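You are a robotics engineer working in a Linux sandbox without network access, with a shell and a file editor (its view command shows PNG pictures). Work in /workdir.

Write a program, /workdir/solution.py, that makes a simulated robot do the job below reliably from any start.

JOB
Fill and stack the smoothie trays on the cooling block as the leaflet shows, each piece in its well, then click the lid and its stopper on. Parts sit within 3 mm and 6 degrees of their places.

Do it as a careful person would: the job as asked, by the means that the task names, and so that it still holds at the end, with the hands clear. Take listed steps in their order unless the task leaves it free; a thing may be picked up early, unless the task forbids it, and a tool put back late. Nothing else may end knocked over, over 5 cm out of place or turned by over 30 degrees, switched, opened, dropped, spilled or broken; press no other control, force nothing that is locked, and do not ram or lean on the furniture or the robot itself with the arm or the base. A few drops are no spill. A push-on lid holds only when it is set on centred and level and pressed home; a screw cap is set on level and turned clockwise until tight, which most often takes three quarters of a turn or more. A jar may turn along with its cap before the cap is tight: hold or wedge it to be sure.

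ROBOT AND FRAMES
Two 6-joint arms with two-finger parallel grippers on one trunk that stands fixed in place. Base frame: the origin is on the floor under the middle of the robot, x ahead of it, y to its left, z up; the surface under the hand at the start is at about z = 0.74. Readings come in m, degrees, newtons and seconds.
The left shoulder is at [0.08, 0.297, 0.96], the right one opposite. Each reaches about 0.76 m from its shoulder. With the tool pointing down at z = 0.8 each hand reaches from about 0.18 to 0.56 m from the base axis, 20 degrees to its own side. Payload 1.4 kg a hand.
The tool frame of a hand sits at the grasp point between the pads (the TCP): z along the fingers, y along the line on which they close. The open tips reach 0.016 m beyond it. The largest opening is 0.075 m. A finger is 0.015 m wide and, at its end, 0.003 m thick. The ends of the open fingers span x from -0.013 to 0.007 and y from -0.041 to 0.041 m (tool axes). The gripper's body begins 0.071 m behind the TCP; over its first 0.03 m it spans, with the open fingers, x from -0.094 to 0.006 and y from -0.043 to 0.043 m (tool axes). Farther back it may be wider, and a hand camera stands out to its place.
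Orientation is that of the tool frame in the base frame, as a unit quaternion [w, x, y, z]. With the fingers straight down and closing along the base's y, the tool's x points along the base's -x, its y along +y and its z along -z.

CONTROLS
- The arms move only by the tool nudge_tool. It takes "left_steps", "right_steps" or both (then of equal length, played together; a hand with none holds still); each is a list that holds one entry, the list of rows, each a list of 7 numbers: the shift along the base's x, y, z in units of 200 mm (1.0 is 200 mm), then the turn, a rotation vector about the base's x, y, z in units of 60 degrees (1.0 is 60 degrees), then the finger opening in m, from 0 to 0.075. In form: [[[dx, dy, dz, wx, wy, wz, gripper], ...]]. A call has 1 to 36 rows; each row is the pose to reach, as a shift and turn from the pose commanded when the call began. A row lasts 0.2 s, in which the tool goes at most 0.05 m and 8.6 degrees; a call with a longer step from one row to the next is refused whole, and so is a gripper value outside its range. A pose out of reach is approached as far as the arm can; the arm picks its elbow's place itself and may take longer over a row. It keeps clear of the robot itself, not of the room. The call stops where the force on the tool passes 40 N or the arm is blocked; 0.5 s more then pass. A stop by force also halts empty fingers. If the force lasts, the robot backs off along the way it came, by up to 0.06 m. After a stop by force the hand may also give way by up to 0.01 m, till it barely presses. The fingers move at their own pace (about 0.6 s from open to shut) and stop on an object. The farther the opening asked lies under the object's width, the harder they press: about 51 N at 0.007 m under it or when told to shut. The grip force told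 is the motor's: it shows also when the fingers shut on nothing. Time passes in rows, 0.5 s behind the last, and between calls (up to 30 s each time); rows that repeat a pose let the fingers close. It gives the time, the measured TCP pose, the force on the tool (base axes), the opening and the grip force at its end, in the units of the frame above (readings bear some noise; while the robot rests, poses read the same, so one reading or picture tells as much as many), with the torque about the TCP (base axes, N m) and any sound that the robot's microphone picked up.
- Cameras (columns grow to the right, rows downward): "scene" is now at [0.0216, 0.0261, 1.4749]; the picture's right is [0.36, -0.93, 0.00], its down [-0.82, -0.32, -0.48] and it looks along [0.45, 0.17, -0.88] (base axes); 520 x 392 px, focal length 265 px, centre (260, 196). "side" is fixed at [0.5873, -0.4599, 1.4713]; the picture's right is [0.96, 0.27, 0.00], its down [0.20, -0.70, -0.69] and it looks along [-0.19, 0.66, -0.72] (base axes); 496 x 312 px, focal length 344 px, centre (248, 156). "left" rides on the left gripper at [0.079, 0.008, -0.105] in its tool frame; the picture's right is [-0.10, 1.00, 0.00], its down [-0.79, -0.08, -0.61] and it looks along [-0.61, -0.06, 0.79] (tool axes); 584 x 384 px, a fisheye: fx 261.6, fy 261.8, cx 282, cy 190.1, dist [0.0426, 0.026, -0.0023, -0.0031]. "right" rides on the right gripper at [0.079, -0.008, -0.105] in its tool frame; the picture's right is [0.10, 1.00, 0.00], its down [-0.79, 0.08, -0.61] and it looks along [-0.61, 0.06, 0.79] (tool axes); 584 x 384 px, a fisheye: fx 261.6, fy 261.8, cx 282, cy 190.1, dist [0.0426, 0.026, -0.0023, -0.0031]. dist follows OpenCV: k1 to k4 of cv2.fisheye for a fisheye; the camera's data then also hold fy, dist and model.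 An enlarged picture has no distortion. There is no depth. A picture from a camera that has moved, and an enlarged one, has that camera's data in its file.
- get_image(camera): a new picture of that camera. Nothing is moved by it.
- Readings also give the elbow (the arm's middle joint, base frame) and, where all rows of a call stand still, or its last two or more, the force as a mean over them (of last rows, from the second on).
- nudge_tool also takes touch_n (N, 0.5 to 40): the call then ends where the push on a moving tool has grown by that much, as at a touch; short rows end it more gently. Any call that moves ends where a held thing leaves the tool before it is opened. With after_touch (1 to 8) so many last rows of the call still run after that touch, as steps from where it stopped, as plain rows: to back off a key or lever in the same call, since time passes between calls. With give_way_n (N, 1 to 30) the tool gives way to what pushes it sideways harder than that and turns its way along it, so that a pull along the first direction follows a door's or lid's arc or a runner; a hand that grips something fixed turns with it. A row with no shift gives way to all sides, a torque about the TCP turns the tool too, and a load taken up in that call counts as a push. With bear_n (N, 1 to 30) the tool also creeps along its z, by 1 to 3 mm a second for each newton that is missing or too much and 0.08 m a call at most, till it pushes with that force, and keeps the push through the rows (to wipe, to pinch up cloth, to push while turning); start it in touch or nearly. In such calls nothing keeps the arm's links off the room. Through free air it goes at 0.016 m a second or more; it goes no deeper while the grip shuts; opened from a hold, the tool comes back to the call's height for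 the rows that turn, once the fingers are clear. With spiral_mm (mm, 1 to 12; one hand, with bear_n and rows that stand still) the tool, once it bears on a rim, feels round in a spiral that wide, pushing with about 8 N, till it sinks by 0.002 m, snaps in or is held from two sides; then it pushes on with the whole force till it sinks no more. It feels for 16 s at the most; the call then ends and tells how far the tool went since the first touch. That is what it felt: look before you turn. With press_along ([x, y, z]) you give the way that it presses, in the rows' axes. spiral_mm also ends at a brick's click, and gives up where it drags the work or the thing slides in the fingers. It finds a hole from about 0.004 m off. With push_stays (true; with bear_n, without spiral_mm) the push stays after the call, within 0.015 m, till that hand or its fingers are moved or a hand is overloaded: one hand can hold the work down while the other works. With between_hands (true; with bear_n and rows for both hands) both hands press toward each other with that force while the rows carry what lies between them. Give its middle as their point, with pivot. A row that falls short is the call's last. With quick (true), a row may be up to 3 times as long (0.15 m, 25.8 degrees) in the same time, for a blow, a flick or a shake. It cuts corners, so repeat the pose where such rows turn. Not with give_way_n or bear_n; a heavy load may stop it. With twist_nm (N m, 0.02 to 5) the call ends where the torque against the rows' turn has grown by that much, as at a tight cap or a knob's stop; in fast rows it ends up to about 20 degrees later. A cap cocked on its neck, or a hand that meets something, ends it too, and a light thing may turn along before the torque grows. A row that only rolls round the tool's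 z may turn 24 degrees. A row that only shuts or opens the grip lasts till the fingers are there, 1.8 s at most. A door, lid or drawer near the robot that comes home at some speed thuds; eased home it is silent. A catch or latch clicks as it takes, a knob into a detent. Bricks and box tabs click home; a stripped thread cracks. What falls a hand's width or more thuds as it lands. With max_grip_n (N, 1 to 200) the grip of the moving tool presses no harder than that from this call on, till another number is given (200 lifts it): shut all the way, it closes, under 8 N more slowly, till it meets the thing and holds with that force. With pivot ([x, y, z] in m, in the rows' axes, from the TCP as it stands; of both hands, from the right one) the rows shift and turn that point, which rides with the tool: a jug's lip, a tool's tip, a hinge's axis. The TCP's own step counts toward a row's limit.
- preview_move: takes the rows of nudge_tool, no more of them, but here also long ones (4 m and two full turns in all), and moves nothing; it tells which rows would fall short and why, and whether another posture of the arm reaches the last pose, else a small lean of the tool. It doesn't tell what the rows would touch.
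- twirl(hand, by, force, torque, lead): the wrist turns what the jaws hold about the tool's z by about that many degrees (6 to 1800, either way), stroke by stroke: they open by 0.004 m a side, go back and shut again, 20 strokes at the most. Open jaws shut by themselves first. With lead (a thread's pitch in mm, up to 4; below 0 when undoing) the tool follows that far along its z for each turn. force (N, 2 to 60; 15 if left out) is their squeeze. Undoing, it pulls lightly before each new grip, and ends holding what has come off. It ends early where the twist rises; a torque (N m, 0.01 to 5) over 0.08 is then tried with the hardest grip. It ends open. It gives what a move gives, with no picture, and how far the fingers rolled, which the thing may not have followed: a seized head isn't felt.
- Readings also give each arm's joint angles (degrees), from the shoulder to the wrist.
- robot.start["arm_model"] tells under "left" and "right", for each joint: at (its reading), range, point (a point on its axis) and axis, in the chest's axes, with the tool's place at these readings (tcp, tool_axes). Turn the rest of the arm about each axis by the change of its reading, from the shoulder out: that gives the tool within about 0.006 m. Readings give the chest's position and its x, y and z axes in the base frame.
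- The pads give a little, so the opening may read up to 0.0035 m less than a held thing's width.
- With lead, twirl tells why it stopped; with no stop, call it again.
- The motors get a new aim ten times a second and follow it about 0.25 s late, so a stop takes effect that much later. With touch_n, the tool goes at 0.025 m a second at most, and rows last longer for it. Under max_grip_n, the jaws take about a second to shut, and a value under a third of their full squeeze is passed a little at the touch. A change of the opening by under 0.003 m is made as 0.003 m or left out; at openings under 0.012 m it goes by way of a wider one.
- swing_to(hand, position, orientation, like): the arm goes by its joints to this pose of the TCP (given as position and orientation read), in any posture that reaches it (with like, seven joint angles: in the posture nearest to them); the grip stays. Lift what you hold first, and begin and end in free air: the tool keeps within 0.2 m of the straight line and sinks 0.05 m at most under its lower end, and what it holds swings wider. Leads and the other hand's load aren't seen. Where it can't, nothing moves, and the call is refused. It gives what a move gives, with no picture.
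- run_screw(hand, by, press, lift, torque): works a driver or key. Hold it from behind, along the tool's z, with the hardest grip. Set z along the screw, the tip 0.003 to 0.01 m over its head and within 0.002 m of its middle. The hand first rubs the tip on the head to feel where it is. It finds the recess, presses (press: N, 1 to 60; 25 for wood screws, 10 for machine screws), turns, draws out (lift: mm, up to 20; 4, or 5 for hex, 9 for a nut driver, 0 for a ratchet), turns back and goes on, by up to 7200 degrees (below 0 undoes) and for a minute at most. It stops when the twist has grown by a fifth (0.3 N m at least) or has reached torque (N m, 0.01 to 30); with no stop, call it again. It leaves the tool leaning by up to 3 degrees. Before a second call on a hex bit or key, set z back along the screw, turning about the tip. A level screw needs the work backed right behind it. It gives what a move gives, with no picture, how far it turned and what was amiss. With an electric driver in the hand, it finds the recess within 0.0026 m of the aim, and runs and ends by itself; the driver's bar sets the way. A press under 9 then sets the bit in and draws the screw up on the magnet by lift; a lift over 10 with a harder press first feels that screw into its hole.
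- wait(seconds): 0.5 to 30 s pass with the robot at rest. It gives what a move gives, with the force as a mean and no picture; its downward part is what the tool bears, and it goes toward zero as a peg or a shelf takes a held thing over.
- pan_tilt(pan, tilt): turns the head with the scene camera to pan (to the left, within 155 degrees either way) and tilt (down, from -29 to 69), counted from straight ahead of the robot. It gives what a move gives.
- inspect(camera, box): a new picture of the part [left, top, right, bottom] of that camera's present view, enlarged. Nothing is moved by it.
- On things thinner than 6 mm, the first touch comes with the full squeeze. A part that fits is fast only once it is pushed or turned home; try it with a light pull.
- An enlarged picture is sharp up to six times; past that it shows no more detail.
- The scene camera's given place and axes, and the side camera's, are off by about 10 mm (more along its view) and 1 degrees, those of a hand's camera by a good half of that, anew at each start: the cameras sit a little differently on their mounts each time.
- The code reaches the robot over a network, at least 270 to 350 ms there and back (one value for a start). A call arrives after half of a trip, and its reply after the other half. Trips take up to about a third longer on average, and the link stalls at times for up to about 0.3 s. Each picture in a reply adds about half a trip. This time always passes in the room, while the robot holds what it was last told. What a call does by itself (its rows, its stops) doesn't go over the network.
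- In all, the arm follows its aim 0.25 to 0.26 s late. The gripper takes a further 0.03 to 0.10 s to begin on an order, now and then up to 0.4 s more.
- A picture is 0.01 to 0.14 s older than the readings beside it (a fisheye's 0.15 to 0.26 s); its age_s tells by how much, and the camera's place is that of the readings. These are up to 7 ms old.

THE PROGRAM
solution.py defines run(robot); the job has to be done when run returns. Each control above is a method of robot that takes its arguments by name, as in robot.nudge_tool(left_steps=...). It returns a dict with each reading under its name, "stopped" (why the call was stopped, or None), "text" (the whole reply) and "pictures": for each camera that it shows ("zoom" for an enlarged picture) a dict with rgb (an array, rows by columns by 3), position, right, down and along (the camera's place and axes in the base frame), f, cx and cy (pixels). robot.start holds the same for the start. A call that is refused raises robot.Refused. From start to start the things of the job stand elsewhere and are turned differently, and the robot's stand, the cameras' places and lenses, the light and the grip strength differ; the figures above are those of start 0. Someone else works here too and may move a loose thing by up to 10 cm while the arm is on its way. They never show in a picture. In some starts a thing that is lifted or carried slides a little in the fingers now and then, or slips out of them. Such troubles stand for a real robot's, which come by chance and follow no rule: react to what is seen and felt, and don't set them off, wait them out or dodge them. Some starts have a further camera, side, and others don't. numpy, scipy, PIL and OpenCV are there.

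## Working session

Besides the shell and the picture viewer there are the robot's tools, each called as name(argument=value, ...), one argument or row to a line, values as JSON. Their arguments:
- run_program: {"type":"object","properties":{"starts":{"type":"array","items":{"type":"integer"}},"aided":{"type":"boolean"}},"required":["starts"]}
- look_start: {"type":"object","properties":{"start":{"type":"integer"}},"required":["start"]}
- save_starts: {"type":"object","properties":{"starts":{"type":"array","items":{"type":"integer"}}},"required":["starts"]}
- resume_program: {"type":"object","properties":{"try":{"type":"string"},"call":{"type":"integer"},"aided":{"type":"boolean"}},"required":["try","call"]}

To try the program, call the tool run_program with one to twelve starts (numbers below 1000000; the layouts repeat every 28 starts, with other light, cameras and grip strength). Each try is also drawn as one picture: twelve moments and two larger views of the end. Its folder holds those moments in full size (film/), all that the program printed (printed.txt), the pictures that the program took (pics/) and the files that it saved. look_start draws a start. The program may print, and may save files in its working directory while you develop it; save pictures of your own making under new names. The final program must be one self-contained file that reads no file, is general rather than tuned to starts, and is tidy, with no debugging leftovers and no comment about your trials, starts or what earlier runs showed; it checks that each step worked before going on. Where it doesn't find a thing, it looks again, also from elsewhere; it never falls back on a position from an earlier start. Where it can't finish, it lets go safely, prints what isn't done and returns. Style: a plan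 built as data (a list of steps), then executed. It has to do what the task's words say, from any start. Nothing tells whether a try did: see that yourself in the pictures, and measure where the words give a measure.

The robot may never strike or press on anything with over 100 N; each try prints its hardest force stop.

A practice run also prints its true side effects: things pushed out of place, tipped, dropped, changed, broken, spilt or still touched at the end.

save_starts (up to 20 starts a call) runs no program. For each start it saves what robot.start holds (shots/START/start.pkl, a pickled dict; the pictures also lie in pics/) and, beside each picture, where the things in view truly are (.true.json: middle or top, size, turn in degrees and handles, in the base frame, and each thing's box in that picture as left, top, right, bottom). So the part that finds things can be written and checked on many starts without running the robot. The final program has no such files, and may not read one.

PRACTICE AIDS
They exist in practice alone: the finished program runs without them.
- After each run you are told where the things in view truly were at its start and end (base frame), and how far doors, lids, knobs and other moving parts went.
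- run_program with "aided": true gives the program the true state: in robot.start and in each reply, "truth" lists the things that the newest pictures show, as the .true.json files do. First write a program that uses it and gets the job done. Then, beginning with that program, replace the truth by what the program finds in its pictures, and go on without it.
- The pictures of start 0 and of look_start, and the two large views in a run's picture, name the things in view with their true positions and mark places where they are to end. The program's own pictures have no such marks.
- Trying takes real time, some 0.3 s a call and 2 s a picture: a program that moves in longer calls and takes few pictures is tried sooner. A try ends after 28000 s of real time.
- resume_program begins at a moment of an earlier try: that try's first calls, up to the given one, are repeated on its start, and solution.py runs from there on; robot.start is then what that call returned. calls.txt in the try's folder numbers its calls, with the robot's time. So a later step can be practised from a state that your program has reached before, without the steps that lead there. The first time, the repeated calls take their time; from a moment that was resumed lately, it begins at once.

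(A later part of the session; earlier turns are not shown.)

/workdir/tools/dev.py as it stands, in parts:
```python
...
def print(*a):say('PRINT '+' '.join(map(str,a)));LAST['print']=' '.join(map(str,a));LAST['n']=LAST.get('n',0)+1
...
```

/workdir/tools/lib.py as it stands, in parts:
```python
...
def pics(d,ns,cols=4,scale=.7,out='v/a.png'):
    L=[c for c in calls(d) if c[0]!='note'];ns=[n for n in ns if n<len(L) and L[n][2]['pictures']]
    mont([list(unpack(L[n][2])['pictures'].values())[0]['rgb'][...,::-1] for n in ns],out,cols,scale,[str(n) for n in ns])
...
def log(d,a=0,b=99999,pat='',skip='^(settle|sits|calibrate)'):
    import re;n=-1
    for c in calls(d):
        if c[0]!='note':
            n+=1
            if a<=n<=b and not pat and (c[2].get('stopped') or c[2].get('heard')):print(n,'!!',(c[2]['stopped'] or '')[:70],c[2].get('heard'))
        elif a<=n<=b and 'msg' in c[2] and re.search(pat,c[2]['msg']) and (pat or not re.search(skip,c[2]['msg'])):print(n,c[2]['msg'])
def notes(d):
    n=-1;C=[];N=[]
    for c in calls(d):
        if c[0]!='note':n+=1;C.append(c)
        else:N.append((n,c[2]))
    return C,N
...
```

run_program(
  starts=[473,474,475,476,477,478,479,480,481,482,483,484],
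  aided=true,
)

```text
start 473: the program ran to its end; ended at 1792 s after 918 calls; force stops 0; side effects: none; picture: runs/057_start473/film.png
truly, at the start (base frame, m): cooling block middle [0.463, 0.236, 0.755], turned -87.0 degrees; yellow freezer tray middle [0.514, 0.621, 0.768], turned -92.0 degrees; banana round middle [0.382, -0.086, 0.76], turned 10.0 degrees; banana round middle [0.379, -0.028, 0.76], turned 13.0 degrees; banana round middle [0.382, 0.029, 0.76], turned 11.0 degrees; large date middle [0.434, -0.03, 0.758], turned -8.0 degrees; large date middle [0.435, 0.027, 0.758], turned 0.0 degrees; green freezer tray middle [0.407, 0.416, 0.768], turned 175.0 degrees; banana round middle [0.382, 0.082, 0.76], turned 11.0 degrees; dried apricot middle [0.327, -0.03, 0.758], turned -10.0 degrees; banana round middle [0.336, -0.152, 0.76], turned 83.0 degrees; brazil nut middle [0.435, -0.14, 0.758], turned -1.0 degrees; brazil nut middle [0.436, -0.088, 0.758], turned 1.0 degrees; pink freezer tray middle [0.354, 0.625, 0.768], turned -92.0 degrees; dried apricot middle [0.324, 0.026, 0.758], turned -18.0 degrees; banana round middle [0.275, -0.088, 0.755], turned 173.0 degrees
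truly, at the end (base frame, m): cooling block middle [0.463, 0.236, 0.755], turned -87.0 degrees; yellow freezer tray middle [0.462, 0.237, 0.783], turned -88.0 degrees; banana round middle [0.436, 0.184, 0.813], turned 48.0 degrees; banana round middle [0.488, 0.289, 0.782], turned 4.0 degrees; banana round middle [0.437, 0.183, 0.782], turned 17.0 degrees; large date middle [0.43, 0.287, 0.842], turned -87.0 degrees; large date middle [0.494, 0.189, 0.78], turned -87.0 degrees; green freezer tray middle [0.461, 0.237, 0.814], turned -88.0 degrees; banana round middle [0.462, 0.236, 0.782], turned 13.0 degrees; dried apricot middle [0.483, 0.291, 0.842], turned 49.0 degrees; banana round middle [0.487, 0.291, 0.813], turned 145.0 degrees; brazil nut middle [0.49, 0.189, 0.811], turned 93.0 degrees; brazil nut middle [0.431, 0.287, 0.811], turned -89.0 degrees; pink freezer tray middle [0.461, 0.238, 0.845], turned -88.0 degrees; dried apricot middle [0.435, 0.184, 0.842], turned 21.0 degrees; banana round middle [0.46, 0.237, 0.844], turned -77.0 degrees
cpu 66 prints 2 All steps are done.

start 474: the program ran to its end; ended at 2177 s after 1130 calls; force stops 0; side effects: none; picture: runs/057_start474/film.png
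truly, at the start (base frame, m): cooling block middle [0.443, 0.186, 0.755], turned -151.0 degrees; yellow freezer tray middle [0.539, 0.569, 0.768], turned 43.0 degrees; banana round middle [0.332, -0.137, 0.76], turned 10.0 degrees; banana round middle [0.329, -0.079, 0.76], turned 13.0 degrees; banana round middle [0.332, -0.022, 0.76], turned 11.0 degrees; large date middle [0.384, -0.08, 0.758], turned -8.0 degrees; large date middle [0.385, -0.023, 0.758], turned 0.0 degrees; green freezer tray middle [0.44, 0.382, 0.768], turned 0.0 degrees; banana round middle [0.332, 0.032, 0.76], turned 11.0 degrees; dried apricot middle [0.223, -0.147, 0.752], turned 93.0 degrees; banana round middle [0.213, -0.196, 0.755], turned 94.0 degrees; brazil nut middle [0.403, -0.192, 0.758], turned 38.0 degrees; brazil nut middle [0.576, -0.237, 0.749], turned 40.0 degrees; pink freezer tray middle [0.315, 0.57, 0.768], turned -90.0 degrees; dried apricot middle [0.274, -0.024, 0.758], turned -18.0 degrees; banana round middle [0.211, -0.08, 0.755], turned -114.0 degrees
truly, at the end (base frame, m): cooling block middle [0.443, 0.186, 0.755], turned -151.0 degrees; yellow freezer tray middle [0.442, 0.186, 0.783], turned 29.0 degrees; banana round middle [0.383, 0.186, 0.813], turned 53.0 degrees; banana round middle [0.501, 0.189, 0.782], turned -23.0 degrees; banana round middle [0.383, 0.184, 0.782], turned -47.0 degrees; large date middle [0.471, 0.237, 0.842], turned 29.0 degrees; large date middle [0.412, 0.138, 0.78], turned 29.0 degrees; green freezer tray middle [0.442, 0.187, 0.814], turned 29.0 degrees; banana round middle [0.442, 0.186, 0.782], turned 60.0 degrees; dried apricot middle [0.499, 0.189, 0.842], turned -74.0 degrees; banana round middle [0.441, 0.188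, 0.844], turned -105.0 degrees; brazil nut middle [0.471, 0.237, 0.811], turned -151.0 degrees; brazil nut middle [0.412, 0.139, 0.811], turned 30.0 degrees; pink freezer tray middle [0.442, 0.188, 0.845], turned -151.0 degrees; dried apricot middle [0.383, 0.185, 0.842], turned 28.0 degrees; banana round middle [0.5, 0.189, 0.813], turned 134.0 degrees
cpu 89 prints 2 All steps are done.

start 475: the program ran to its end; ended at 2088 s after 1090 calls; force stops 0; side effects: none; picture: runs/057_start475/film.png
truly, at the start (base frame, m): cooling block middle [0.52, 0.118, 0.755], turned 5.0 degrees; yellow freezer tray middle [0.66, 0.515, 0.768], turned -36.0 degrees; banana round middle [0.432, -0.187, 0.76], turned 10.0 degrees; banana round middle [0.429, -0.129, 0.76], turned 13.0 degrees; banana round middle [0.485, -0.015, 0.76], turned -148.0 degrees; large date middle [0.491, -0.138, 0.758], turned 164.0 degrees; large date middle [0.449, -0.073, 0.758], turned -83.0 degrees; green freezer tray middle [0.54, 0.332, 0.768], turned 0.0 degrees; banana round middle [0.403, -0.026, 0.76], turned -21.0 degrees; dried apricot middle [0.377, -0.131, 0.758], turned -10.0 degrees; banana round middle [0.376, -0.24, 0.76], turned -16.0 degrees; brazil nut middle [0.485, -0.24, 0.758], turned -1.0 degrees; brazil nut middle [0.486, -0.188, 0.758], turned 1.0 degrees; pink freezer tray middle [0.415, 0.52, 0.768], turned -90.0 degrees; dried apricot middle [0.346, -0.061, 0.758], turned -44.0 degrees; banana round middle [0.376, -0.184, 0.76], turned -11.0 degrees
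truly, at the end (base frame, m): cooling block middle [0.52, 0.118, 0.755], turned 5.0 degrees; yellow freezer tray middle [0.52, 0.118, 0.783], turned 5.0 degrees; banana round middle [0.517, 0.119, 0.844], turned 54.0 degrees; banana round middle [0.465, 0.14, 0.782], turned 85.0 degrees; banana round middle [0.519, 0.118, 0.782], turned -133.0 degrees; large date middle [0.564, 0.153, 0.842], turned -175.0 degrees; large date middle [0.567, 0.151, 0.78], turned 6.0 degrees; green freezer tray middle [0.519, 0.119, 0.814], turned 5.0 degrees; banana round middle [0.574, 0.095, 0.782], turned 2.0 degrees; dried apricot middle [0.519, 0.118, 0.811], turned 7.0 degrees; banana round middle [0.572, 0.095, 0.813], turned 118.0 degrees; brazil nut middle [0.564, 0.153, 0.811], turned 3.0 degrees; brazil nut middle [0.472, 0.084, 0.811], turned -175.0 degrees; pink freezer tray middle [0.518, 0.119, 0.845], turned -175.0 degrees; dried apricot middle [0.573, 0.096, 0.842], turned -3.0 degrees; banana round middle [0.463, 0.141, 0.813], turned -34.0 degrees
cpu 76 prints 1 All steps are done.

start 476: the program ran to its end; ended at 1818 s after 957 calls; force stops 0; side effects: none; picture: runs/057_start476/film.png
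truly, at the start (base frame, m): cooling block middle [0.481, 0.289, 0.755], turned 6.0 degrees; yellow freezer tray middle [0.525, 0.67, 0.768], turned -90.0 degrees; banana round middle [0.382, -0.037, 0.76], turned 10.0 degrees; banana round middle [0.379, 0.021, 0.76], turned 13.0 degrees; banana round middle [0.433, 0.181, 0.75], turned 22.0 degrees; large date middle [0.577, -0.119, 0.758], turned -48.0 degrees; large date middle [0.435, 0.077, 0.758], turned 0.0 degrees; green freezer tray middle [0.49, 0.482, 0.768], turned 0.0 degrees; banana round middle [0.373, 0.18, 0.75], turned 97.0 degrees; dried apricot middle [0.275, -0.037, 0.752], turned -99.0 degrees; banana round middle [0.326, -0.09, 0.76], turned -16.0 degrees; brazil nut middle [0.433, 0.032, 0.758], turned 80.0 degrees; brazil nut middle [0.445, -0.025, 0.758], turned -106.0 degrees; pink freezer tray middle [0.365, 0.67, 0.768], turned -90.0 degrees; dried apricot middle [0.285, 0.185, 0.748], turned -95.0 degrees; banana round middle [0.326, -0.034, 0.76], turned -11.0 degrees
truly, at the end (base frame, m): cooling block middle [0.481, 0.289, 0.755], turned 6.0 degrees; yellow freezer tray middle [0.482, 0.29, 0.783], turned -174.0 degrees; banana round middle [0.426, 0.311, 0.813], turned -82.0 degrees; banana round middle [0.535, 0.269, 0.782], turned 67.0 degrees; banana round middle [0.481, 0.289, 0.782], turned -164.0 degrees; large date middle [0.436, 0.256, 0.842], turned 7.0 degrees; large date middle [0.527, 0.324, 0.78], turned 7.0 degrees; green freezer tray middle [0.481, 0.29, 0.814], turned 6.0 degrees; banana round middle [0.426, 0.31, 0.782], turned 147.0 degrees; dried apricot middle [0.428, 0.312, 0.842], turned -146.0 degrees; banana round middle [0.481, 0.29, 0.844],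 turned -10.0 degrees; brazil nut middle [0.528, 0.325, 0.811], turned -174.0 degrees; brazil nut middle [0.435, 0.257, 0.811], turned 5.0 degrees; pink freezer tray middle [0.48, 0.29, 0.845], turned -174.0 degrees; dried apricot middle [0.481, 0.291, 0.811], turned 18.0 degrees; banana round middle [0.537, 0.269, 0.813], turned 67.0 degrees
cpu 60 prints 2 All steps are done.

start 477: the program ran to its end; ended at 1685 s after 889 calls; force stops 0; side effects: none; picture: runs/057_start477/film.png
truly, at the start (base frame, m): cooling block middle [0.485, 0.276, 0.755], turned -94.0 degrees; yellow freezer tray middle [0.58, 0.669, 0.768], turned -119.0 degrees; banana round middle [0.382, -0.036, 0.76], turned 10.0 degrees; banana round middle [0.436, -0.035, 0.76], turned -153.0 degrees; banana round middle [0.343, 0.076, 0.76], turned 33.0 degrees; large date middle [0.434, 0.02, 0.758], turned -8.0 degrees; large date middle [0.435, 0.077, 0.758], turned 0.0 degrees; green freezer tray middle [0.484, 0.479, 0.768], turned 2.0 degrees; banana round middle [0.382, 0.132, 0.76], turned 11.0 degrees; dried apricot middle [0.35, 0.023, 0.758], turned 163.0 degrees; banana round middle [0.326, -0.09, 0.76], turned -16.0 degrees; brazil nut middle [0.435, -0.09, 0.758], turned -1.0 degrees; brazil nut middle [0.618, -0.125, 0.754], turned 131.0 degrees; pink freezer tray middle [0.351, 0.704, 0.768], turned -78.0 degrees; dried apricot middle [0.276, 0.079, 0.753], turned 5.0 degrees; banana round middle [0.326, -0.034, 0.76], turned -11.0 degrees
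truly, at the end (base frame, m): cooling block middle [0.485, 0.276, 0.755], turned -94.0 degrees; yellow freezer tray middle [0.484, 0.276, 0.783], turned -94.0 degrees; banana round middle [0.514, 0.325, 0.813], turned 69.0 degrees; banana round middle [0.515, 0.326, 0.782], turned -92.0 degrees; banana round middle [0.454, 0.227, 0.782], turned 109.0 degrees; large date middle [0.51, 0.224, 0.78], turned -94.0 degrees; large date middle [0.458, 0.327, 0.78], turned 86.0 degrees; green freezer tray middle [0.484, 0.275, 0.814], turned -94.0 degrees; banana round middle [0.485, 0.276, 0.782], turned 38.0 degrees; dried apricot middle [0.452, 0.225, 0.842], turned -155.0 degrees; banana round middle [0.483, 0.275, 0.844], turned 37.0 degrees; brazil nut middle [0.509, 0.225, 0.811], turned -94.0 degrees; brazil nut middle [0.458, 0.327, 0.811], turned -95.0 degrees; pink freezer tray middle [0.483, 0.275, 0.845], turned -95.0 degrees; dried apricot middle [0.512, 0.325, 0.842], turned -178.0 degrees; banana round middle [0.452, 0.226, 0.813], turned 50.0 degrees
cpu 70 prints 3 All steps are done.

start 478: the program ran to its end; ended at 2125 s after 1073 calls; force stops 0; side effects: none; picture: runs/057_start478/film.png
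truly, at the start (base frame, m): cooling block middle [0.48, 0.179, 0.755], turned -89.0 degrees; yellow freezer tray middle [0.575, 0.57, 0.768], turned -90.0 degrees; banana round middle [0.432, -0.136, 0.76], turned 10.0 degrees; banana round middle [0.429, -0.078, 0.76], turned 13.0 degrees; banana round middle [0.432, -0.021, 0.76], turned 11.0 degrees; large date middle [0.325, -0.136, 0.748], turned -89.0 degrees; large date middle [0.483, -0.126, 0.758], turned 104.0 degrees; green freezer tray middle [0.393, 0.363, 0.768], turned -8.0 degrees; banana round middle [0.324, 0.071, 0.75], turned -22.0 degrees; dried apricot middle [0.377, -0.08, 0.758], turned -10.0 degrees; banana round middle [0.343, -0.207, 0.76], turned 114.0 degrees; brazil nut middle [0.485, -0.189, 0.758], turned -1.0 degrees; brazil nut middle [0.603, -0.209, 0.758], turned 152.0 degrees; pink freezer tray middle [0.415, 0.57, 0.768], turned -90.0 degrees; dried apricot middle [0.323, -0.003, 0.752], turned 67.0 degrees; banana round middle [0.426, 0.043, 0.76], turned 2.0 degrees
truly, at the end (base frame, m): cooling block middle [0.48, 0.179, 0.755], turned -89.0 degrees; yellow freezer tray middle [0.479, 0.179, 0.783], turned -90.0 degrees; banana round middle [0.503, 0.231, 0.813], turned 52.0 degrees; banana round middle [0.45, 0.127, 0.813], turned 50.0 degrees; banana round middle [0.505, 0.232, 0.782], turned 64.0 degrees; large date middle [0.506, 0.13, 0.842], turned -89.0 degrees; large date middle [0.508, 0.129, 0.78], turned 91.0 degrees; green freezer tray middle [0.478, 0.18, 0.814], turned -90.0 degrees; banana round middle [0.452, 0.127, 0.782], turned 58.0 degrees; dried apricot middle [0.506, 0.23, 0.842], turned 27.0 degrees; banana round middle [0.476, 0.181, 0.844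], turned 141.0 degrees; brazil nut middle [0.449, 0.228, 0.811], turned 91.0 degrees; brazil nut middle [0.507, 0.129, 0.811], turned 90.0 degrees; pink freezer tray middle [0.477, 0.181, 0.845], turned -90.0 degrees; dried apricot middle [0.45, 0.128, 0.842], turned -144.0 degrees; banana round middle [0.478, 0.179, 0.782], turned 38.0 degrees
cpu 77 prints 1 All steps are done.

start 479: the program ran to its end; ended at 1774 s after 968 calls; force stops 0; side effects: none; picture: runs/057_start479/film.png
truly, at the start (base frame, m): cooling block middle [0.449, 0.176, 0.755], turned 176.0 degrees; yellow freezer tray middle [0.564, 0.562, 0.768], turned 164.0 degrees; banana round middle [0.382, -0.136, 0.76], turned 10.0 degrees; banana round middle [0.272, -0.096, 0.755], turned 158.0 degrees; banana round middle [0.382, -0.021, 0.76], turned 11.0 degrees; large date middle [0.434, -0.08, 0.758], turned -8.0 degrees; large date middle [0.435, -0.023, 0.758], turned 0.0 degrees; green freezer tray middle [0.49, 0.382, 0.768], turned 0.0 degrees; banana round middle [0.382, 0.032, 0.76], turned 11.0 degrees; dried apricot middle [0.327, -0.08, 0.758], turned -10.0 degrees; banana round middle [0.297, -0.184, 0.76], turned -11.0 degrees; brazil nut middle [0.435, -0.19, 0.758], turned -1.0 degrees; brazil nut middle [0.436, -0.138, 0.758], turned 1.0 degrees; pink freezer tray middle [0.325, 0.633, 0.768], turned -81.0 degrees; dried apricot middle [0.324, -0.024, 0.758], turned -18.0 degrees; banana round middle [0.326, -0.134, 0.76], turned -11.0 degrees
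truly, at the end (base frame, m): cooling block middle [0.448, 0.176, 0.755], turned 176.0 degrees; yellow freezer tray middle [0.448, 0.177, 0.783], turned 176.0 degrees; banana round middle [0.498, 0.147, 0.813], turned -8.0 degrees; banana round middle [0.399, 0.208, 0.782], turned -170.0 degrees; banana round middle [0.497, 0.147, 0.782], turned 129.0 degrees; large date middle [0.498, 0.204, 0.842], turned -5.0 degrees; large date middle [0.499, 0.204, 0.78], turned -3.0 degrees; green freezer tray middle [0.448, 0.178, 0.814], turned -4.0 degrees; banana round middle [0.448, 0.177, 0.782], turned 52.0 degrees; dried apricot middle [0.498, 0.148, 0.842], turned -136.0 degrees; banana round middle [0.447, 0.178, 0.844], turned 58.0 degrees; brazil nut middle [0.5, 0.203, 0.811], turned 175.0 degrees; brazil nut middle [0.396, 0.153, 0.811], turned 176.0 degrees; pink freezer tray middle [0.448, 0.177, 0.845], turned 176.0 degrees; dried apricot middle [0.398, 0.209, 0.842], turned 59.0 degrees; banana round middle [0.399, 0.209, 0.813], turned -10.0 degrees
cpu 66 prints 1 All steps are done.

start 480: the program ran to its end; ended at 2243 s after 1202 calls; force stops 0; side effects: none; picture: runs/057_start480/film.png
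truly, at the start (base frame, m): cooling block middle [0.511, 0.139, 0.755], turned -29.0 degrees; yellow freezer tray middle [0.619, 0.513, 0.768], turned 74.0 degrees; banana round middle [0.432, -0.187, 0.76], turned 10.0 degrees; banana round middle [0.429, -0.129, 0.76], turned 13.0 degrees; banana round middle [0.432, -0.072, 0.76], turned 11.0 degrees; large date middle [0.484, -0.13, 0.758], turned -8.0 degrees; large date middle [0.485, -0.073, 0.758], turned 0.0 degrees; green freezer tray middle [0.54, 0.332, 0.768], turned 0.0 degrees; banana round middle [0.432, -0.018, 0.76], turned 11.0 degrees; dried apricot middle [0.377, -0.131, 0.758], turned -10.0 degrees; banana round middle [0.325, -0.254, 0.755], turned -100.0 degrees; brazil nut middle [0.485, -0.24, 0.758], turned -1.0 degrees; brazil nut middle [0.539, -0.249, 0.758], turned 44.0 degrees; pink freezer tray middle [0.377, 0.515, 0.768], turned -99.0 degrees; dried apricot middle [0.355, -0.068, 0.758], turned 161.0 degrees; banana round middle [0.489, -0.182, 0.76], turned -96.0 degrees
truly, at the end (base frame, m): cooling block middle [0.511, 0.14, 0.755], turned -29.0 degrees; yellow freezer tray middle [0.511, 0.14, 0.783], turned -29.0 degrees; banana round middle [0.478, 0.19, 0.813], turned -110.0 degrees; banana round middle [0.542, 0.092, 0.782], turned 1.0 degrees; banana round middle [0.478, 0.189, 0.782], turned 122.0 degrees; large date middle [0.453, 0.14, 0.842], turned 149.0 degrees; large date middle [0.567, 0.141, 0.78], turned -29.0 degrees; green freezer tray middle [0.51, 0.141, 0.814], turned -30.0 degrees; banana round middle [0.51, 0.14, 0.782], turned 42.0 degrees; dried apricot middle [0.475, 0.19, 0.842], turned 85.0 degrees; banana round middle [0.542, 0.091,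 0.813], turned 50.0 degrees; brazil nut middle [0.567, 0.141, 0.811], turned 151.0 degrees; brazil nut middle [0.452, 0.141, 0.811], turned 151.0 degrees; pink freezer tray middle [0.509, 0.14, 0.845], turned 150.0 degrees; dried apricot middle [0.51, 0.14, 0.811], turned -166.0 degrees; banana round middle [0.509, 0.14, 0.844], turned -58.0 degrees
cpu 93 prints 3 All steps are done.

start 481: the program ran to its end; ended at 1618 s after 871 calls; force stops 0; side effects: none; picture: runs/057_start481/film.png
truly, at the start (base frame, m): cooling block middle [0.511, 0.287, 0.755], turned -179.0 degrees; yellow freezer tray middle [0.636, 0.669, 0.768], turned -121.0 degrees; banana round middle [0.432, -0.037, 0.76], turned 10.0 degrees; banana round middle [0.429, 0.021, 0.76], turned 13.0 degrees; banana round middle [0.432, 0.078, 0.76], turned 11.0 degrees; large date middle [0.489, 0.004, 0.758], turned -170.0 degrees; large date middle [0.537, -0.066, 0.758], turned 115.0 degrees; green freezer tray middle [0.531, 0.441, 0.768], turned -8.0 degrees; banana round middle [0.432, 0.132, 0.76], turned 11.0 degrees; dried apricot middle [0.327, 0.02, 0.753], turned 120.0 degrees; banana round middle [0.323, -0.118, 0.755], turned 36.0 degrees; brazil nut middle [0.485, -0.09, 0.758], turned -1.0 degrees; brazil nut middle [0.486, -0.038, 0.758], turned 1.0 degrees; pink freezer tray middle [0.432, 0.673, 0.768], turned 109.0 degrees; dried apricot middle [0.374, 0.076, 0.758], turned -18.0 degrees; banana round middle [0.376, -0.034, 0.76], turned -11.0 degrees
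truly, at the end (base frame, m): cooling block middle [0.511, 0.287, 0.755], turned -179.0 degrees; yellow freezer tray middle [0.511, 0.288, 0.783], turned -180.0 degrees; banana round middle [0.458, 0.315, 0.813], turned -8.0 degrees; banana round middle [0.561, 0.26, 0.813], turned 58.0 degrees; banana round middle [0.459, 0.315, 0.782], turned 45.0 degrees; large date middle [0.557, 0.315, 0.842], turned -180.0 degrees; large date middle [0.457, 0.257, 0.842], turned -178.0 degrees; green freezer tray middle [0.51, 0.287, 0.814], turned 0.0 degrees; banana round middle [0.511, 0.288, 0.782], turned 11.0 degrees; dried apricot middle [0.457, 0.315, 0.842], turned 89.0 degrees; banana round middle [0.508, 0.286, 0.844], turned 175.0 degrees; brazil nut middle [0.557, 0.316, 0.811], turned -1.0 degrees; brazil nut middle [0.459, 0.259, 0.811], turned -1.0 degrees; pink freezer tray middle [0.509, 0.287, 0.845], turned 0.0 degrees; dried apricot middle [0.511, 0.288, 0.811], turned -43.0 degrees; banana round middle [0.562, 0.262, 0.782], turned 41.0 degrees
cpu 65 prints 1 All steps are done.

start 482: the program ran to its end; ended at 1552 s after 797 calls; force stops 0; side effects: none; picture: runs/057_start482/film.png
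truly, at the start (base frame, m): cooling block middle [0.339, 0.123, 0.755], turned -170.0 degrees; yellow freezer tray middle [0.453, 0.503, 0.768], turned -90.0 degrees; banana round middle [0.332, -0.187, 0.76], turned 10.0 degrees; banana round middle [0.421, -0.257, 0.76], turned -120.0 degrees; banana round middle [0.332, -0.072, 0.76], turned 11.0 degrees; large date middle [0.278, -0.05, 0.758], turned 160.0 degrees; large date middle [0.38, -0.103, 0.758], turned -79.0 degrees; green freezer tray middle [0.417, 0.315, 0.768], turned 0.0 degrees; banana round middle [0.332, -0.018, 0.76], turned 11.0 degrees; dried apricot middle [0.277, -0.131, 0.758], turned -10.0 degrees; banana round middle [0.276, -0.24, 0.76], turned -16.0 degrees; brazil nut middle [0.332, -0.26, 0.758], turned 116.0 degrees; brazil nut middle [0.386, -0.188, 0.758], turned 1.0 degrees; pink freezer tray middle [0.293, 0.504, 0.768], turned -90.0 degrees; dried apricot middle [0.222, -0.105, 0.751], turned 56.0 degrees; banana round middle [0.276, -0.184, 0.76], turned -11.0 degrees
truly, at the end (base frame, m): cooling block middle [0.339, 0.123, 0.755], turned -171.0 degrees; yellow freezer tray middle [0.34, 0.122, 0.783], turned -171.0 degrees; banana round middle [0.395, 0.102, 0.782], turned 55.0 degrees; banana round middle [0.421, -0.257, 0.76], turned -120.0 degrees; banana round middle [0.284, 0.141, 0.782], turned 123.0 degrees; large date middle [0.295, 0.085, 0.78], turned -172.0 degrees; large date middle [0.38, -0.103, 0.758], turned -79.0 degrees; green freezer tray middle [0.34, 0.122, 0.814], turned 9.0 degrees; banana round middle [0.339, 0.123, 0.782], turned -57.0 degrees; dried apricot middle [0.277, -0.131, 0.758], turned -10.0 degrees; banana round middle [0.276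, -0.24, 0.76], turned -16.0 degrees; brazil nut middle [0.508, 0.191, 0.748], turned 152.0 degrees; brazil nut middle [0.391, 0.156, 0.811], turned 10.0 degrees; pink freezer tray middle [0.293, 0.504, 0.768], turned -90.0 degrees; dried apricot middle [0.222, -0.105, 0.751], turned 56.0 degrees; banana round middle [0.276, -0.184, 0.76], turned -11.0 degrees
cpu 52 prints 12 Not done: nut in the green tray (long 1); nut in the green tray (long

start 483: the program ran to its end; ended at 2359 s after 1185 calls; force stops 0; side effects: none; picture: runs/057_start483/film.png
truly, at the start (base frame, m): cooling block middle [0.534, 0.237, 0.755], turned -83.0 degrees; yellow freezer tray middle [0.616, 0.614, 0.768], turned 155.0 degrees; banana round middle [0.432, -0.086, 0.76], turned 10.0 degrees; banana round middle [0.455, -0.031, 0.76], turned 54.0 degrees; banana round middle [0.432, 0.029, 0.76], turned 11.0 degrees; large date middle [0.361, 0.033, 0.758], turned 25.0 degrees; large date middle [0.641, -0.165, 0.758], turned 102.0 degrees; green freezer tray middle [0.54, 0.432, 0.768], turned 0.0 degrees; banana round middle [0.428, 0.114, 0.76], turned -84.0 degrees; dried apricot middle [0.377, -0.03, 0.758], turned -10.0 degrees; banana round middle [0.376, -0.14, 0.76], turned -16.0 degrees; brazil nut middle [0.557, -0.121, 0.758], turned -97.0 degrees; brazil nut middle [0.319, -0.144, 0.749], turned -59.0 degrees; pink freezer tray middle [0.415, 0.62, 0.768], turned -90.0 degrees; dried apricot middle [0.504, -0.147, 0.758], turned -133.0 degrees; banana round middle [0.5, 0.023, 0.76], turned 89.0 degrees
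truly, at the end (base frame, m): cooling block middle [0.533, 0.238, 0.755], turned -83.0 degrees; yellow freezer tray middle [0.532, 0.238, 0.783], turned 97.0 degrees; banana round middle [0.529, 0.24, 0.844], turned 52.0 degrees; banana round middle [0.551, 0.294, 0.813], turned 94.0 degrees; banana round middle [0.552, 0.292, 0.782], turned 53.0 degrees; large date middle [0.566, 0.192, 0.78], turned 97.0 degrees; large date middle [0.565, 0.194, 0.842], turned -83.0 degrees; green freezer tray middle [0.531, 0.239, 0.814], turned -83.0 degrees; banana round middle [0.532, 0.238, 0.782], turned -50.0 degrees; dried apricot middle [0.511, 0.185, 0.842], turned 28.0 degrees; banana round middle [0.51, 0.184, 0.813], turned 17.0 degrees; brazil nut middle [0.495, 0.285, 0.811], turned -83.0 degrees; brazil nut middle [0.565, 0.193, 0.811], turned -83.0 degrees; pink freezer tray middle [0.53, 0.239, 0.845], turned -83.0 degrees; dried apricot middle [0.552, 0.295, 0.842], turned -64.0 degrees; banana round middle [0.511, 0.184, 0.782], turned 120.0 degrees
cpu 81 prints 3 All steps are done.

start 484: the program ran to its end; ended at 1686 s after 915 calls; force stops 0; side effects: none; picture: runs/057_start484/film.png
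truly, at the start (base frame, m): cooling block middle [0.425, 0.282, 0.755], turned 100.0 degrees; yellow freezer tray middle [0.475, 0.67, 0.768], turned -90.0 degrees; banana round middle [0.332, -0.036, 0.76], turned 10.0 degrees; banana round middle [0.329, 0.022, 0.76], turned 13.0 degrees; banana round middle [0.332, 0.079, 0.76], turned 11.0 degrees; large date middle [0.384, 0.02, 0.758], turned -8.0 degrees; large date middle [0.385, 0.077, 0.758], turned 0.0 degrees; green freezer tray middle [0.332, 0.494, 0.768], turned 0.0 degrees; banana round middle [0.332, 0.132, 0.76], turned 11.0 degrees; dried apricot middle [0.277, 0.019, 0.758], turned -10.0 degrees; banana round middle [0.438, -0.083, 0.76], turned 79.0 degrees; brazil nut middle [0.385, -0.09, 0.758], turned -1.0 degrees; brazil nut middle [0.386, -0.038, 0.758], turned 1.0 degrees; pink freezer tray middle [0.297, 0.706, 0.768], turned -72.0 degrees; dried apricot middle [0.225, 0.063, 0.753], turned 84.0 degrees; banana round middle [0.214, -0.037, 0.755], turned 39.0 degrees
truly, at the end (base frame, m): cooling block middle [0.425, 0.282, 0.755], turned 100.0 degrees; yellow freezer tray middle [0.424, 0.283, 0.783], turned -80.0 degrees; banana round middle [0.439, 0.339, 0.813], turned 72.0 degrees; banana round middle [0.441, 0.339, 0.782], turned 51.0 degrees; banana round middle [0.406, 0.227, 0.782], turned 69.0 degrees; large date middle [0.385, 0.329, 0.842], turned -80.0 degrees; large date middle [0.462, 0.239, 0.78], turned -79.0 degrees; green freezer tray middle [0.424, 0.283, 0.814], turned -80.0 degrees; banana round middle [0.424, 0.283, 0.782], turned 27.0 degrees; dried apricot middle [0.402, 0.228, 0.842], turned 52.0 degrees; banana round middle [0.421, 0.284, 0.844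], turned 98.0 degrees; brazil nut middle [0.386, 0.329, 0.811], turned -81.0 degrees; brazil nut middle [0.46, 0.24, 0.811], turned -79.0 degrees; pink freezer tray middle [0.423, 0.284, 0.845], turned -80.0 degrees; dried apricot middle [0.441, 0.34, 0.842], turned 14.0 degrees; banana round middle [0.404, 0.227, 0.813], turned 106.0 degrees
cpu 72 prints 2 All steps are done.
```

```bash
cd /workdir; tools/r tools/grade.py 057 2>&1 | cut -c1-200
```

```text
057_start473 calls 919 t 1788 snaps 2 thuds [] | true 12 off 1.3/3.2 yaw 1 tilt 0 | -1+1+0 -1+0-0 +0+1+0 | seen 2.1mm 3.6deg
    68 yellow on block: yellow does not look as it did 
057_start474 calls 1131 t 2174 snaps 2 thuds [] | true 12 off 1.0/1.7 yaw 1 tilt 0 | -1+0+0 +0+1-0 +0+1+0 | seen 1.7mm 1.6deg
    446 nut green (long 2): fingers did not get round nut 
057_start475 calls 1091 t 2086 snaps 2 thuds [] | true 12 off 1.0/2.4 yaw 2 tilt 0 | +0+0+0 -1+1-0 -1+0+0 | seen 1.6mm 1.2deg
057_start476 calls 958 t 1814 snaps 2 thuds [] | true 12 off 1.5/2.7 yaw 1 tilt 0 | +1+1+0 -1+0-0 -1+0+0 | seen 2.0mm 4.5deg
    572 pink on green: (left hand): held thing left tool 
057_start477 calls 890 t 1682 snaps 2 thuds [] | true 12 off 0.8/2.5 yaw 1 tilt 0 | -1+0+0 +0-1-0 -1+0+0 | seen 1.9mm 4.3deg
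    372 nut green (long 2): nut does not look as it did 
    397 nut green (long 2): fingers did not close on nut 
057_start478 calls 1074 t 2122 snaps 2 thuds [] | true 12 off 1.0/3.6 yaw 1 tilt 0 | -1+0+0 -1+1-0 -1+1+0 | seen 2.2mm 5.0deg
057_start479 calls 969 t 1770 snaps 2 thuds [] | true 12 off 1.1/2.5 yaw 1 tilt 0 | +0+1+0 +0+1-0 +0-1+0 | seen 1.7mm 0.6deg
057_start480 calls 1203 t 2241 snaps 2 thuds [] | true 12 off 0.9/2.5 yaw 1 tilt 0 | +0+0+0 -1+1-0 -1-1+0 | seen 1.9mm 4.2deg
    123 date yellow (long 1): fingers did not get round date 
    172 date yellow (long 2): date is no longer where it was 
057_start481 calls 872 t 1615 snaps 2 thuds [] | true 12 off 1.4/3.0 yaw 2 tilt 0 | +0+1+0 -1-1-0 -1+0+0 | seen 2.5mm 4.5deg
057_start482 calls 798 t 1547 snaps 0 thuds [] | true 5 off 1.4/6.6 yaw 1 tilt 1 | +1-1+0 +0+0-0 -47+382-77 | seen 2.0mm 2.1deg
    453 nut green (long 1): nut did not get down into its well x10..778
    671 nut green (long 1): nut can't be put down as it is held 
    797 Not done: nut green (long 1); nut green (long 2); apricot green (middle); banana 
057_start483 calls 1186 t 2356 snaps 2 thuds [] | true 12 off 1.0/1.9 yaw 0 tilt 0 | -1+0+0 -1+1-0 -1+0+0 | seen 1.7mm 5.1deg
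    192 banana yellow (middle): banana can't be put down as it is held 
    716 banana green (round 2): fingers did not get round banana 
057_start484 calls 916 t 1684 snaps 2 thuds [] | true 12 off 1.4/3.4 yaw 1 tilt 0 | -1+1+0 +0+0-0 -1+1+0 | seen 2.0mm 5.9deg
    595 pink on green: (left hand): held thing left tool 
```

```bash
cd /workdir && tools/r <<'E'
from t19 import *
log('057_start482',330,520,'===|choose|approach|PRINT|carried|shut|lowered|survey|check_hold|sight|resting|nested')
E
```

```text
330 resting nut sup 0.53 [385.0 -187.7 758.2] yaw 180 tilt 0.0 floors [0.750]
330 approach right nut at [385.0 -187.7 758.2] yaw 180 tilt 0.0 cost 5.3 w 0.02 lean 0 on None
337 shut gap 19.6 force 6.9
339 check_hold nut sup 0.66 d [-1.3 0.2 -0.2 -0.5 -0.1 0.9]
341 carried to [335.0 -40.0 758.0] yaw -150 tilt 0.0 lean 1
342 check_hold nut sup 0.72 d [0.0 -0.0 -0.1 -0.4 -0.3 0.0]
344 lowered h 2.0 miss 0.7 off [-0.6 0.1 1.5 0.1 0.2 0.0]
352 survey b/y/g ban3 apr3 dat2 nut2 sto1 gre1 pin1 lid1
352 === nut in the green tray (long 1)
352 choose left nut at [332.4 -40.3 758.0] yaw -152 tilt 0.0 cost 0.8 w 0.02 lean 0 on 0.5
356 resting nut sup 0.58 [333.9 -38.6 758.1] yaw -150 tilt 0.0 floors [0.750]
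356 approach left nut at [333.9 -38.6 758.1] yaw -150 tilt 0.0 cost 0.9 w 0.02 lean 0 on 0.5
363 shut gap 19.6 force 6.9
365 check_hold nut sup 0.65 d [1.7 -0.1 0.1 0.5 -0.6 -0.3]
367 carried to [386.8 159.2 811.6] yaw -171 tilt 0.2 lean 1
368 sight green sup 0.65 d [-0.6 -0.1 0.5 0.1 0.2 0.0]
369 check_hold nut sup 0.91 d [0.1 0.0 -0.1 0.4 0.4 -0.0]
371 lowered h 7.0 miss 1.6 off [-0.8 1.2 5.8 0.1 0.4 -0.1]
372 sight green sup 0.65 d [0.4 -0.2 0.1 0.1 -0.0 0.0]
373 check_hold nut sup 0.81 d [-0.0 -0.0 -0.0 0.1 0.2 0.1]
376 lowered h 2.5 miss 0.6 off [-0.5 -0.1 2.6 -0.1 0.1 -0.5]
377 sight green sup 0.66 d [-0.0 0.1 0.3 0.1 0.1 0.1]
378 check_hold nut sup 0.73 d [0.0 -0.0 -0.0 0.3 -0.3 -0.2]
378 lowered h 2.5 miss 0.5 off [-0.1 -0.4 2.6 -0.3 -0.4 -0.4]
386 survey b/y/g ban3 apr3 dat2 nut1 sto1 gre1 pin1 lid1
386 === nut in the green tray (long 1)
390 choose right nut at [330.8 -258.8 758.0] yaw 119 tilt 0.0 cost 5.1 w 0.02 lean 0 on None
396 resting nut sup 0.72 [331.0 -258.9 758.3] yaw 116 tilt 0.0 floors [0.750]
396 approach right nut at [331.0 -258.9 758.3] yaw 116 tilt 0.0 cost 5.2 w 0.02 lean 0 on None
400 shut gap 19.6 force 7.0
402 check_hold nut sup 0.84 d [-1.2 0.2 -0.2 -0.4 -1.1 0.4]
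404 carried to [335.0 -40.0 758.0] yaw -150 tilt 0.0 lean 1
405 check_hold nut sup 0.85 d [0.0 -0.0 -0.1 -0.4 -0.2 -0.3]
407 lowered h 2.0 miss 0.6 off [-0.3 -0.3 1.4 0.1 0.2 0.2]
416 survey b/y/g ban3 apr3 dat2 nut1 sto1 gre1 pin1 lid1
416 === nut in the green tray (long 1)
420 choose left nut at [333.0 -42.4 758.0] yaw -154 tilt 0.0 cost 7.8 w 0.02 lean 0 on 5.5
424 resting nut sup 0.69 [333.6 -40.8 757.9] yaw -151 tilt 0.0 floors [0.750]
424 approach left nut at [333.6 -40.8 757.9] yaw -151 tilt 0.0 cost 6.0 w 0.02 lean 0 on 5.5
429 shut gap 19.6 force 6.7
431 check_hold nut sup 0.73 d [-0.5 -0.0 -0.1 0.6 -0.5 0.0]
433 carried to [386.8 159.2 811.5] yaw 9 tilt 0.2 lean 1
434 sight green sup 0.66 d [-0.5 -0.0 0.3 -0.0 0.1 -0.0]
435 check_hold nut sup 0.62 d [-0.0 0.0 -0.0 -0.1 0.5 -0.2]
438 lowered h 7.0 miss 4.1 off [-0.1 -1.1 13.6 -0.3 -0.1 -0.1]
439 sight green sup 0.64 d [0.0 0.3 -1.0 0.2 0.1 0.0]
440 check_hold nut sup 0.59 d [-0.3 -0.1 -0.1 -0.1 0.3 -0.4]
444 lowered h 3.7 miss 6.4 off [1.7 -2.5 13.1 -2.3 -5.8 0.1]
445 sight green sup 0.68 d [0.1 0.3 -1.2 0.1 0.1 0.0]
446 check_hold nut sup 0.50 d [-0.3 0.2 -0.1 0.7 0.7 0.6]
453 lowered h 3.7 miss 4.3 off [0.4 -0.1 10.9 -2.3 -6.1 0.4]
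453 PRINT nut in the green tray (long 1): the nut did not get down into its well
456 survey b/y/g ban3 apr3 dat2 nut1 sto1 gre1 pin1 lid1
456 === nut in the green tray (long 1)
458 carried to [386.8 159.2 811.5] yaw 9 tilt 0.2 lean 1
459 sight green sup 0.67 d [-0.0 1.2 -0.4 -0.0 0.2 0.3]
460 check_hold nut sup 0.48 d [-1.4 -0.0 -0.2 0.5 -2.0 1.3]
463 lowered h 7.0 miss 3.3 off [-0.3 -2.0 11.4 -0.3 0.2 -0.5]
464 sight green sup 0.66 d [-0.0 0.4 -1.2 0.2 0.0 0.0]
465 check_hold nut sup 0.47 d [0.4 -0.3 -0.2 0.5 -4.8 -1.9]
469 lowered h 4.1 miss 4.0 off [-0.8 -1.2 10.5 -3.0 -6.8 0.5]
470 sight green sup 0.67 d [-0.0 0.1 -1.0 0.2 0.1 -0.0]
471 check_hold nut sup 0.49 d [-1.3 -0.2 -0.3 0.3 -0.1 -1.0]
478 lowered h 4.3 miss 4.9 off [3.0 -0.5 10.6 -1.7 -4.5 -0.0]
478 PRINT nut in the green tray (long 1): the nut did not get down into its well
482 survey b/y/g ban3 apr3 dat2 nut1 sto1 gre1 pin1 lid1
482 === nut in the green tray (long 1)
484 carried to [385.3 160.1 811.4] yaw 9 tilt 0.2 lean 7
485 sight green sup 0.62 d [-0.2 2.0 0.6 0.1 0.2 0.2]
486 check_hold nut sup 0.57 d [-0.1 0.1 -0.1 0.2 0.2 0.2]
489 lowered h 7.0 miss 3.2 off [1.5 -2.3 10.0 -0.2 0.4 -0.2]
490 sight green sup 0.65 d [-0.2 0.3 -0.9 0.1 -0.0 0.1]
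491 check_hold nut sup 0.48 d [0.0 -0.1 -0.1 0.1 0.2 0.2]
495 lowered h 4.5 miss 3.6 off [0.3 -0.9 10.3 -0.9 -1.8 0.1]
496 sight green sup 0.64 d [-0.4 0.1 -1.1 -0.0 0.0 0.0]
497 check_hold nut sup 0.44 d [-0.3 -0.1 -0.2 0.2 -1.9 -0.0]
503 lowered h 4.7 miss 3.9 off [1.8 -0.8 10.2 -2.9 -8.1 0.6]
503 PRINT nut in the green tray (long 1): the nut did not get down into its well
506 survey b/y/g ban3 apr3 dat2 nut1 sto1 gre1 pin1 lid1
506 === nut in the green tray (long 1)
508 carried to [515.0 188.0 748.0] yaw -90 tilt 0.0 lean 8
509 check_hold nut sup 0.75 d [-0.0 0.2 -0.2 -0.4 0.9 0.5]
511 lowered h 2.0 miss 1.1 off [-0.8 0.7 1.6 0.1 -0.1 0.3]
```

```bash
cd /workdir && tools/r <<'E'
from t19 import *
d='057_start482'
C,N=notes(d)
print([(n,C[n][0],C[n][1].get('camera')) for n in range(381,392)])
pics(d,[386,388,390,378],2,1.0)
for n in (386,):
  for t in C[n][2]['truth']:
    if 'nut' in t['name'] or 'green' in t['name']:print(t)
E
```

```text
[(381, 'nudge_tool', None), (382, 'inspect', 'scene'), (383, 'inspect', 'scene'), (384, 'inspect', 'scene'), (385, 'inspect', 'scene'), (386, 'inspect', 'scene'), (387, 'nudge_tool', None), (388, 'inspect', 'left'), (389, 'nudge_tool', None), (390, 'inspect', 'left'), (391, 'inspect', 'scene')]
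{'name': 'green freezer tray', 'centre': [0.34, 0.123, 0.814], 'size': [0.18, 0.125, 0.036], 'yaw': 9.0, 'tilt': 0, 'foot_top_z': [0.796, 0.832]}
{'name': 'brazil nut', 'centre': [0.332, -0.26, 0.758], 'size': [0.04, 0.02, 0.016], 'yaw': 116.0, 'tilt': 0, 'foot_top_z': [0.75, 0.766]}
{'name': 'brazil nut', 'centre': [0.384, 0.16, 0.811], 'size': [0.04, 0.02, 0.016], 'yaw': 9.0, 'tilt': 0, 'foot_top_z': [0.803, 0.819]}
```

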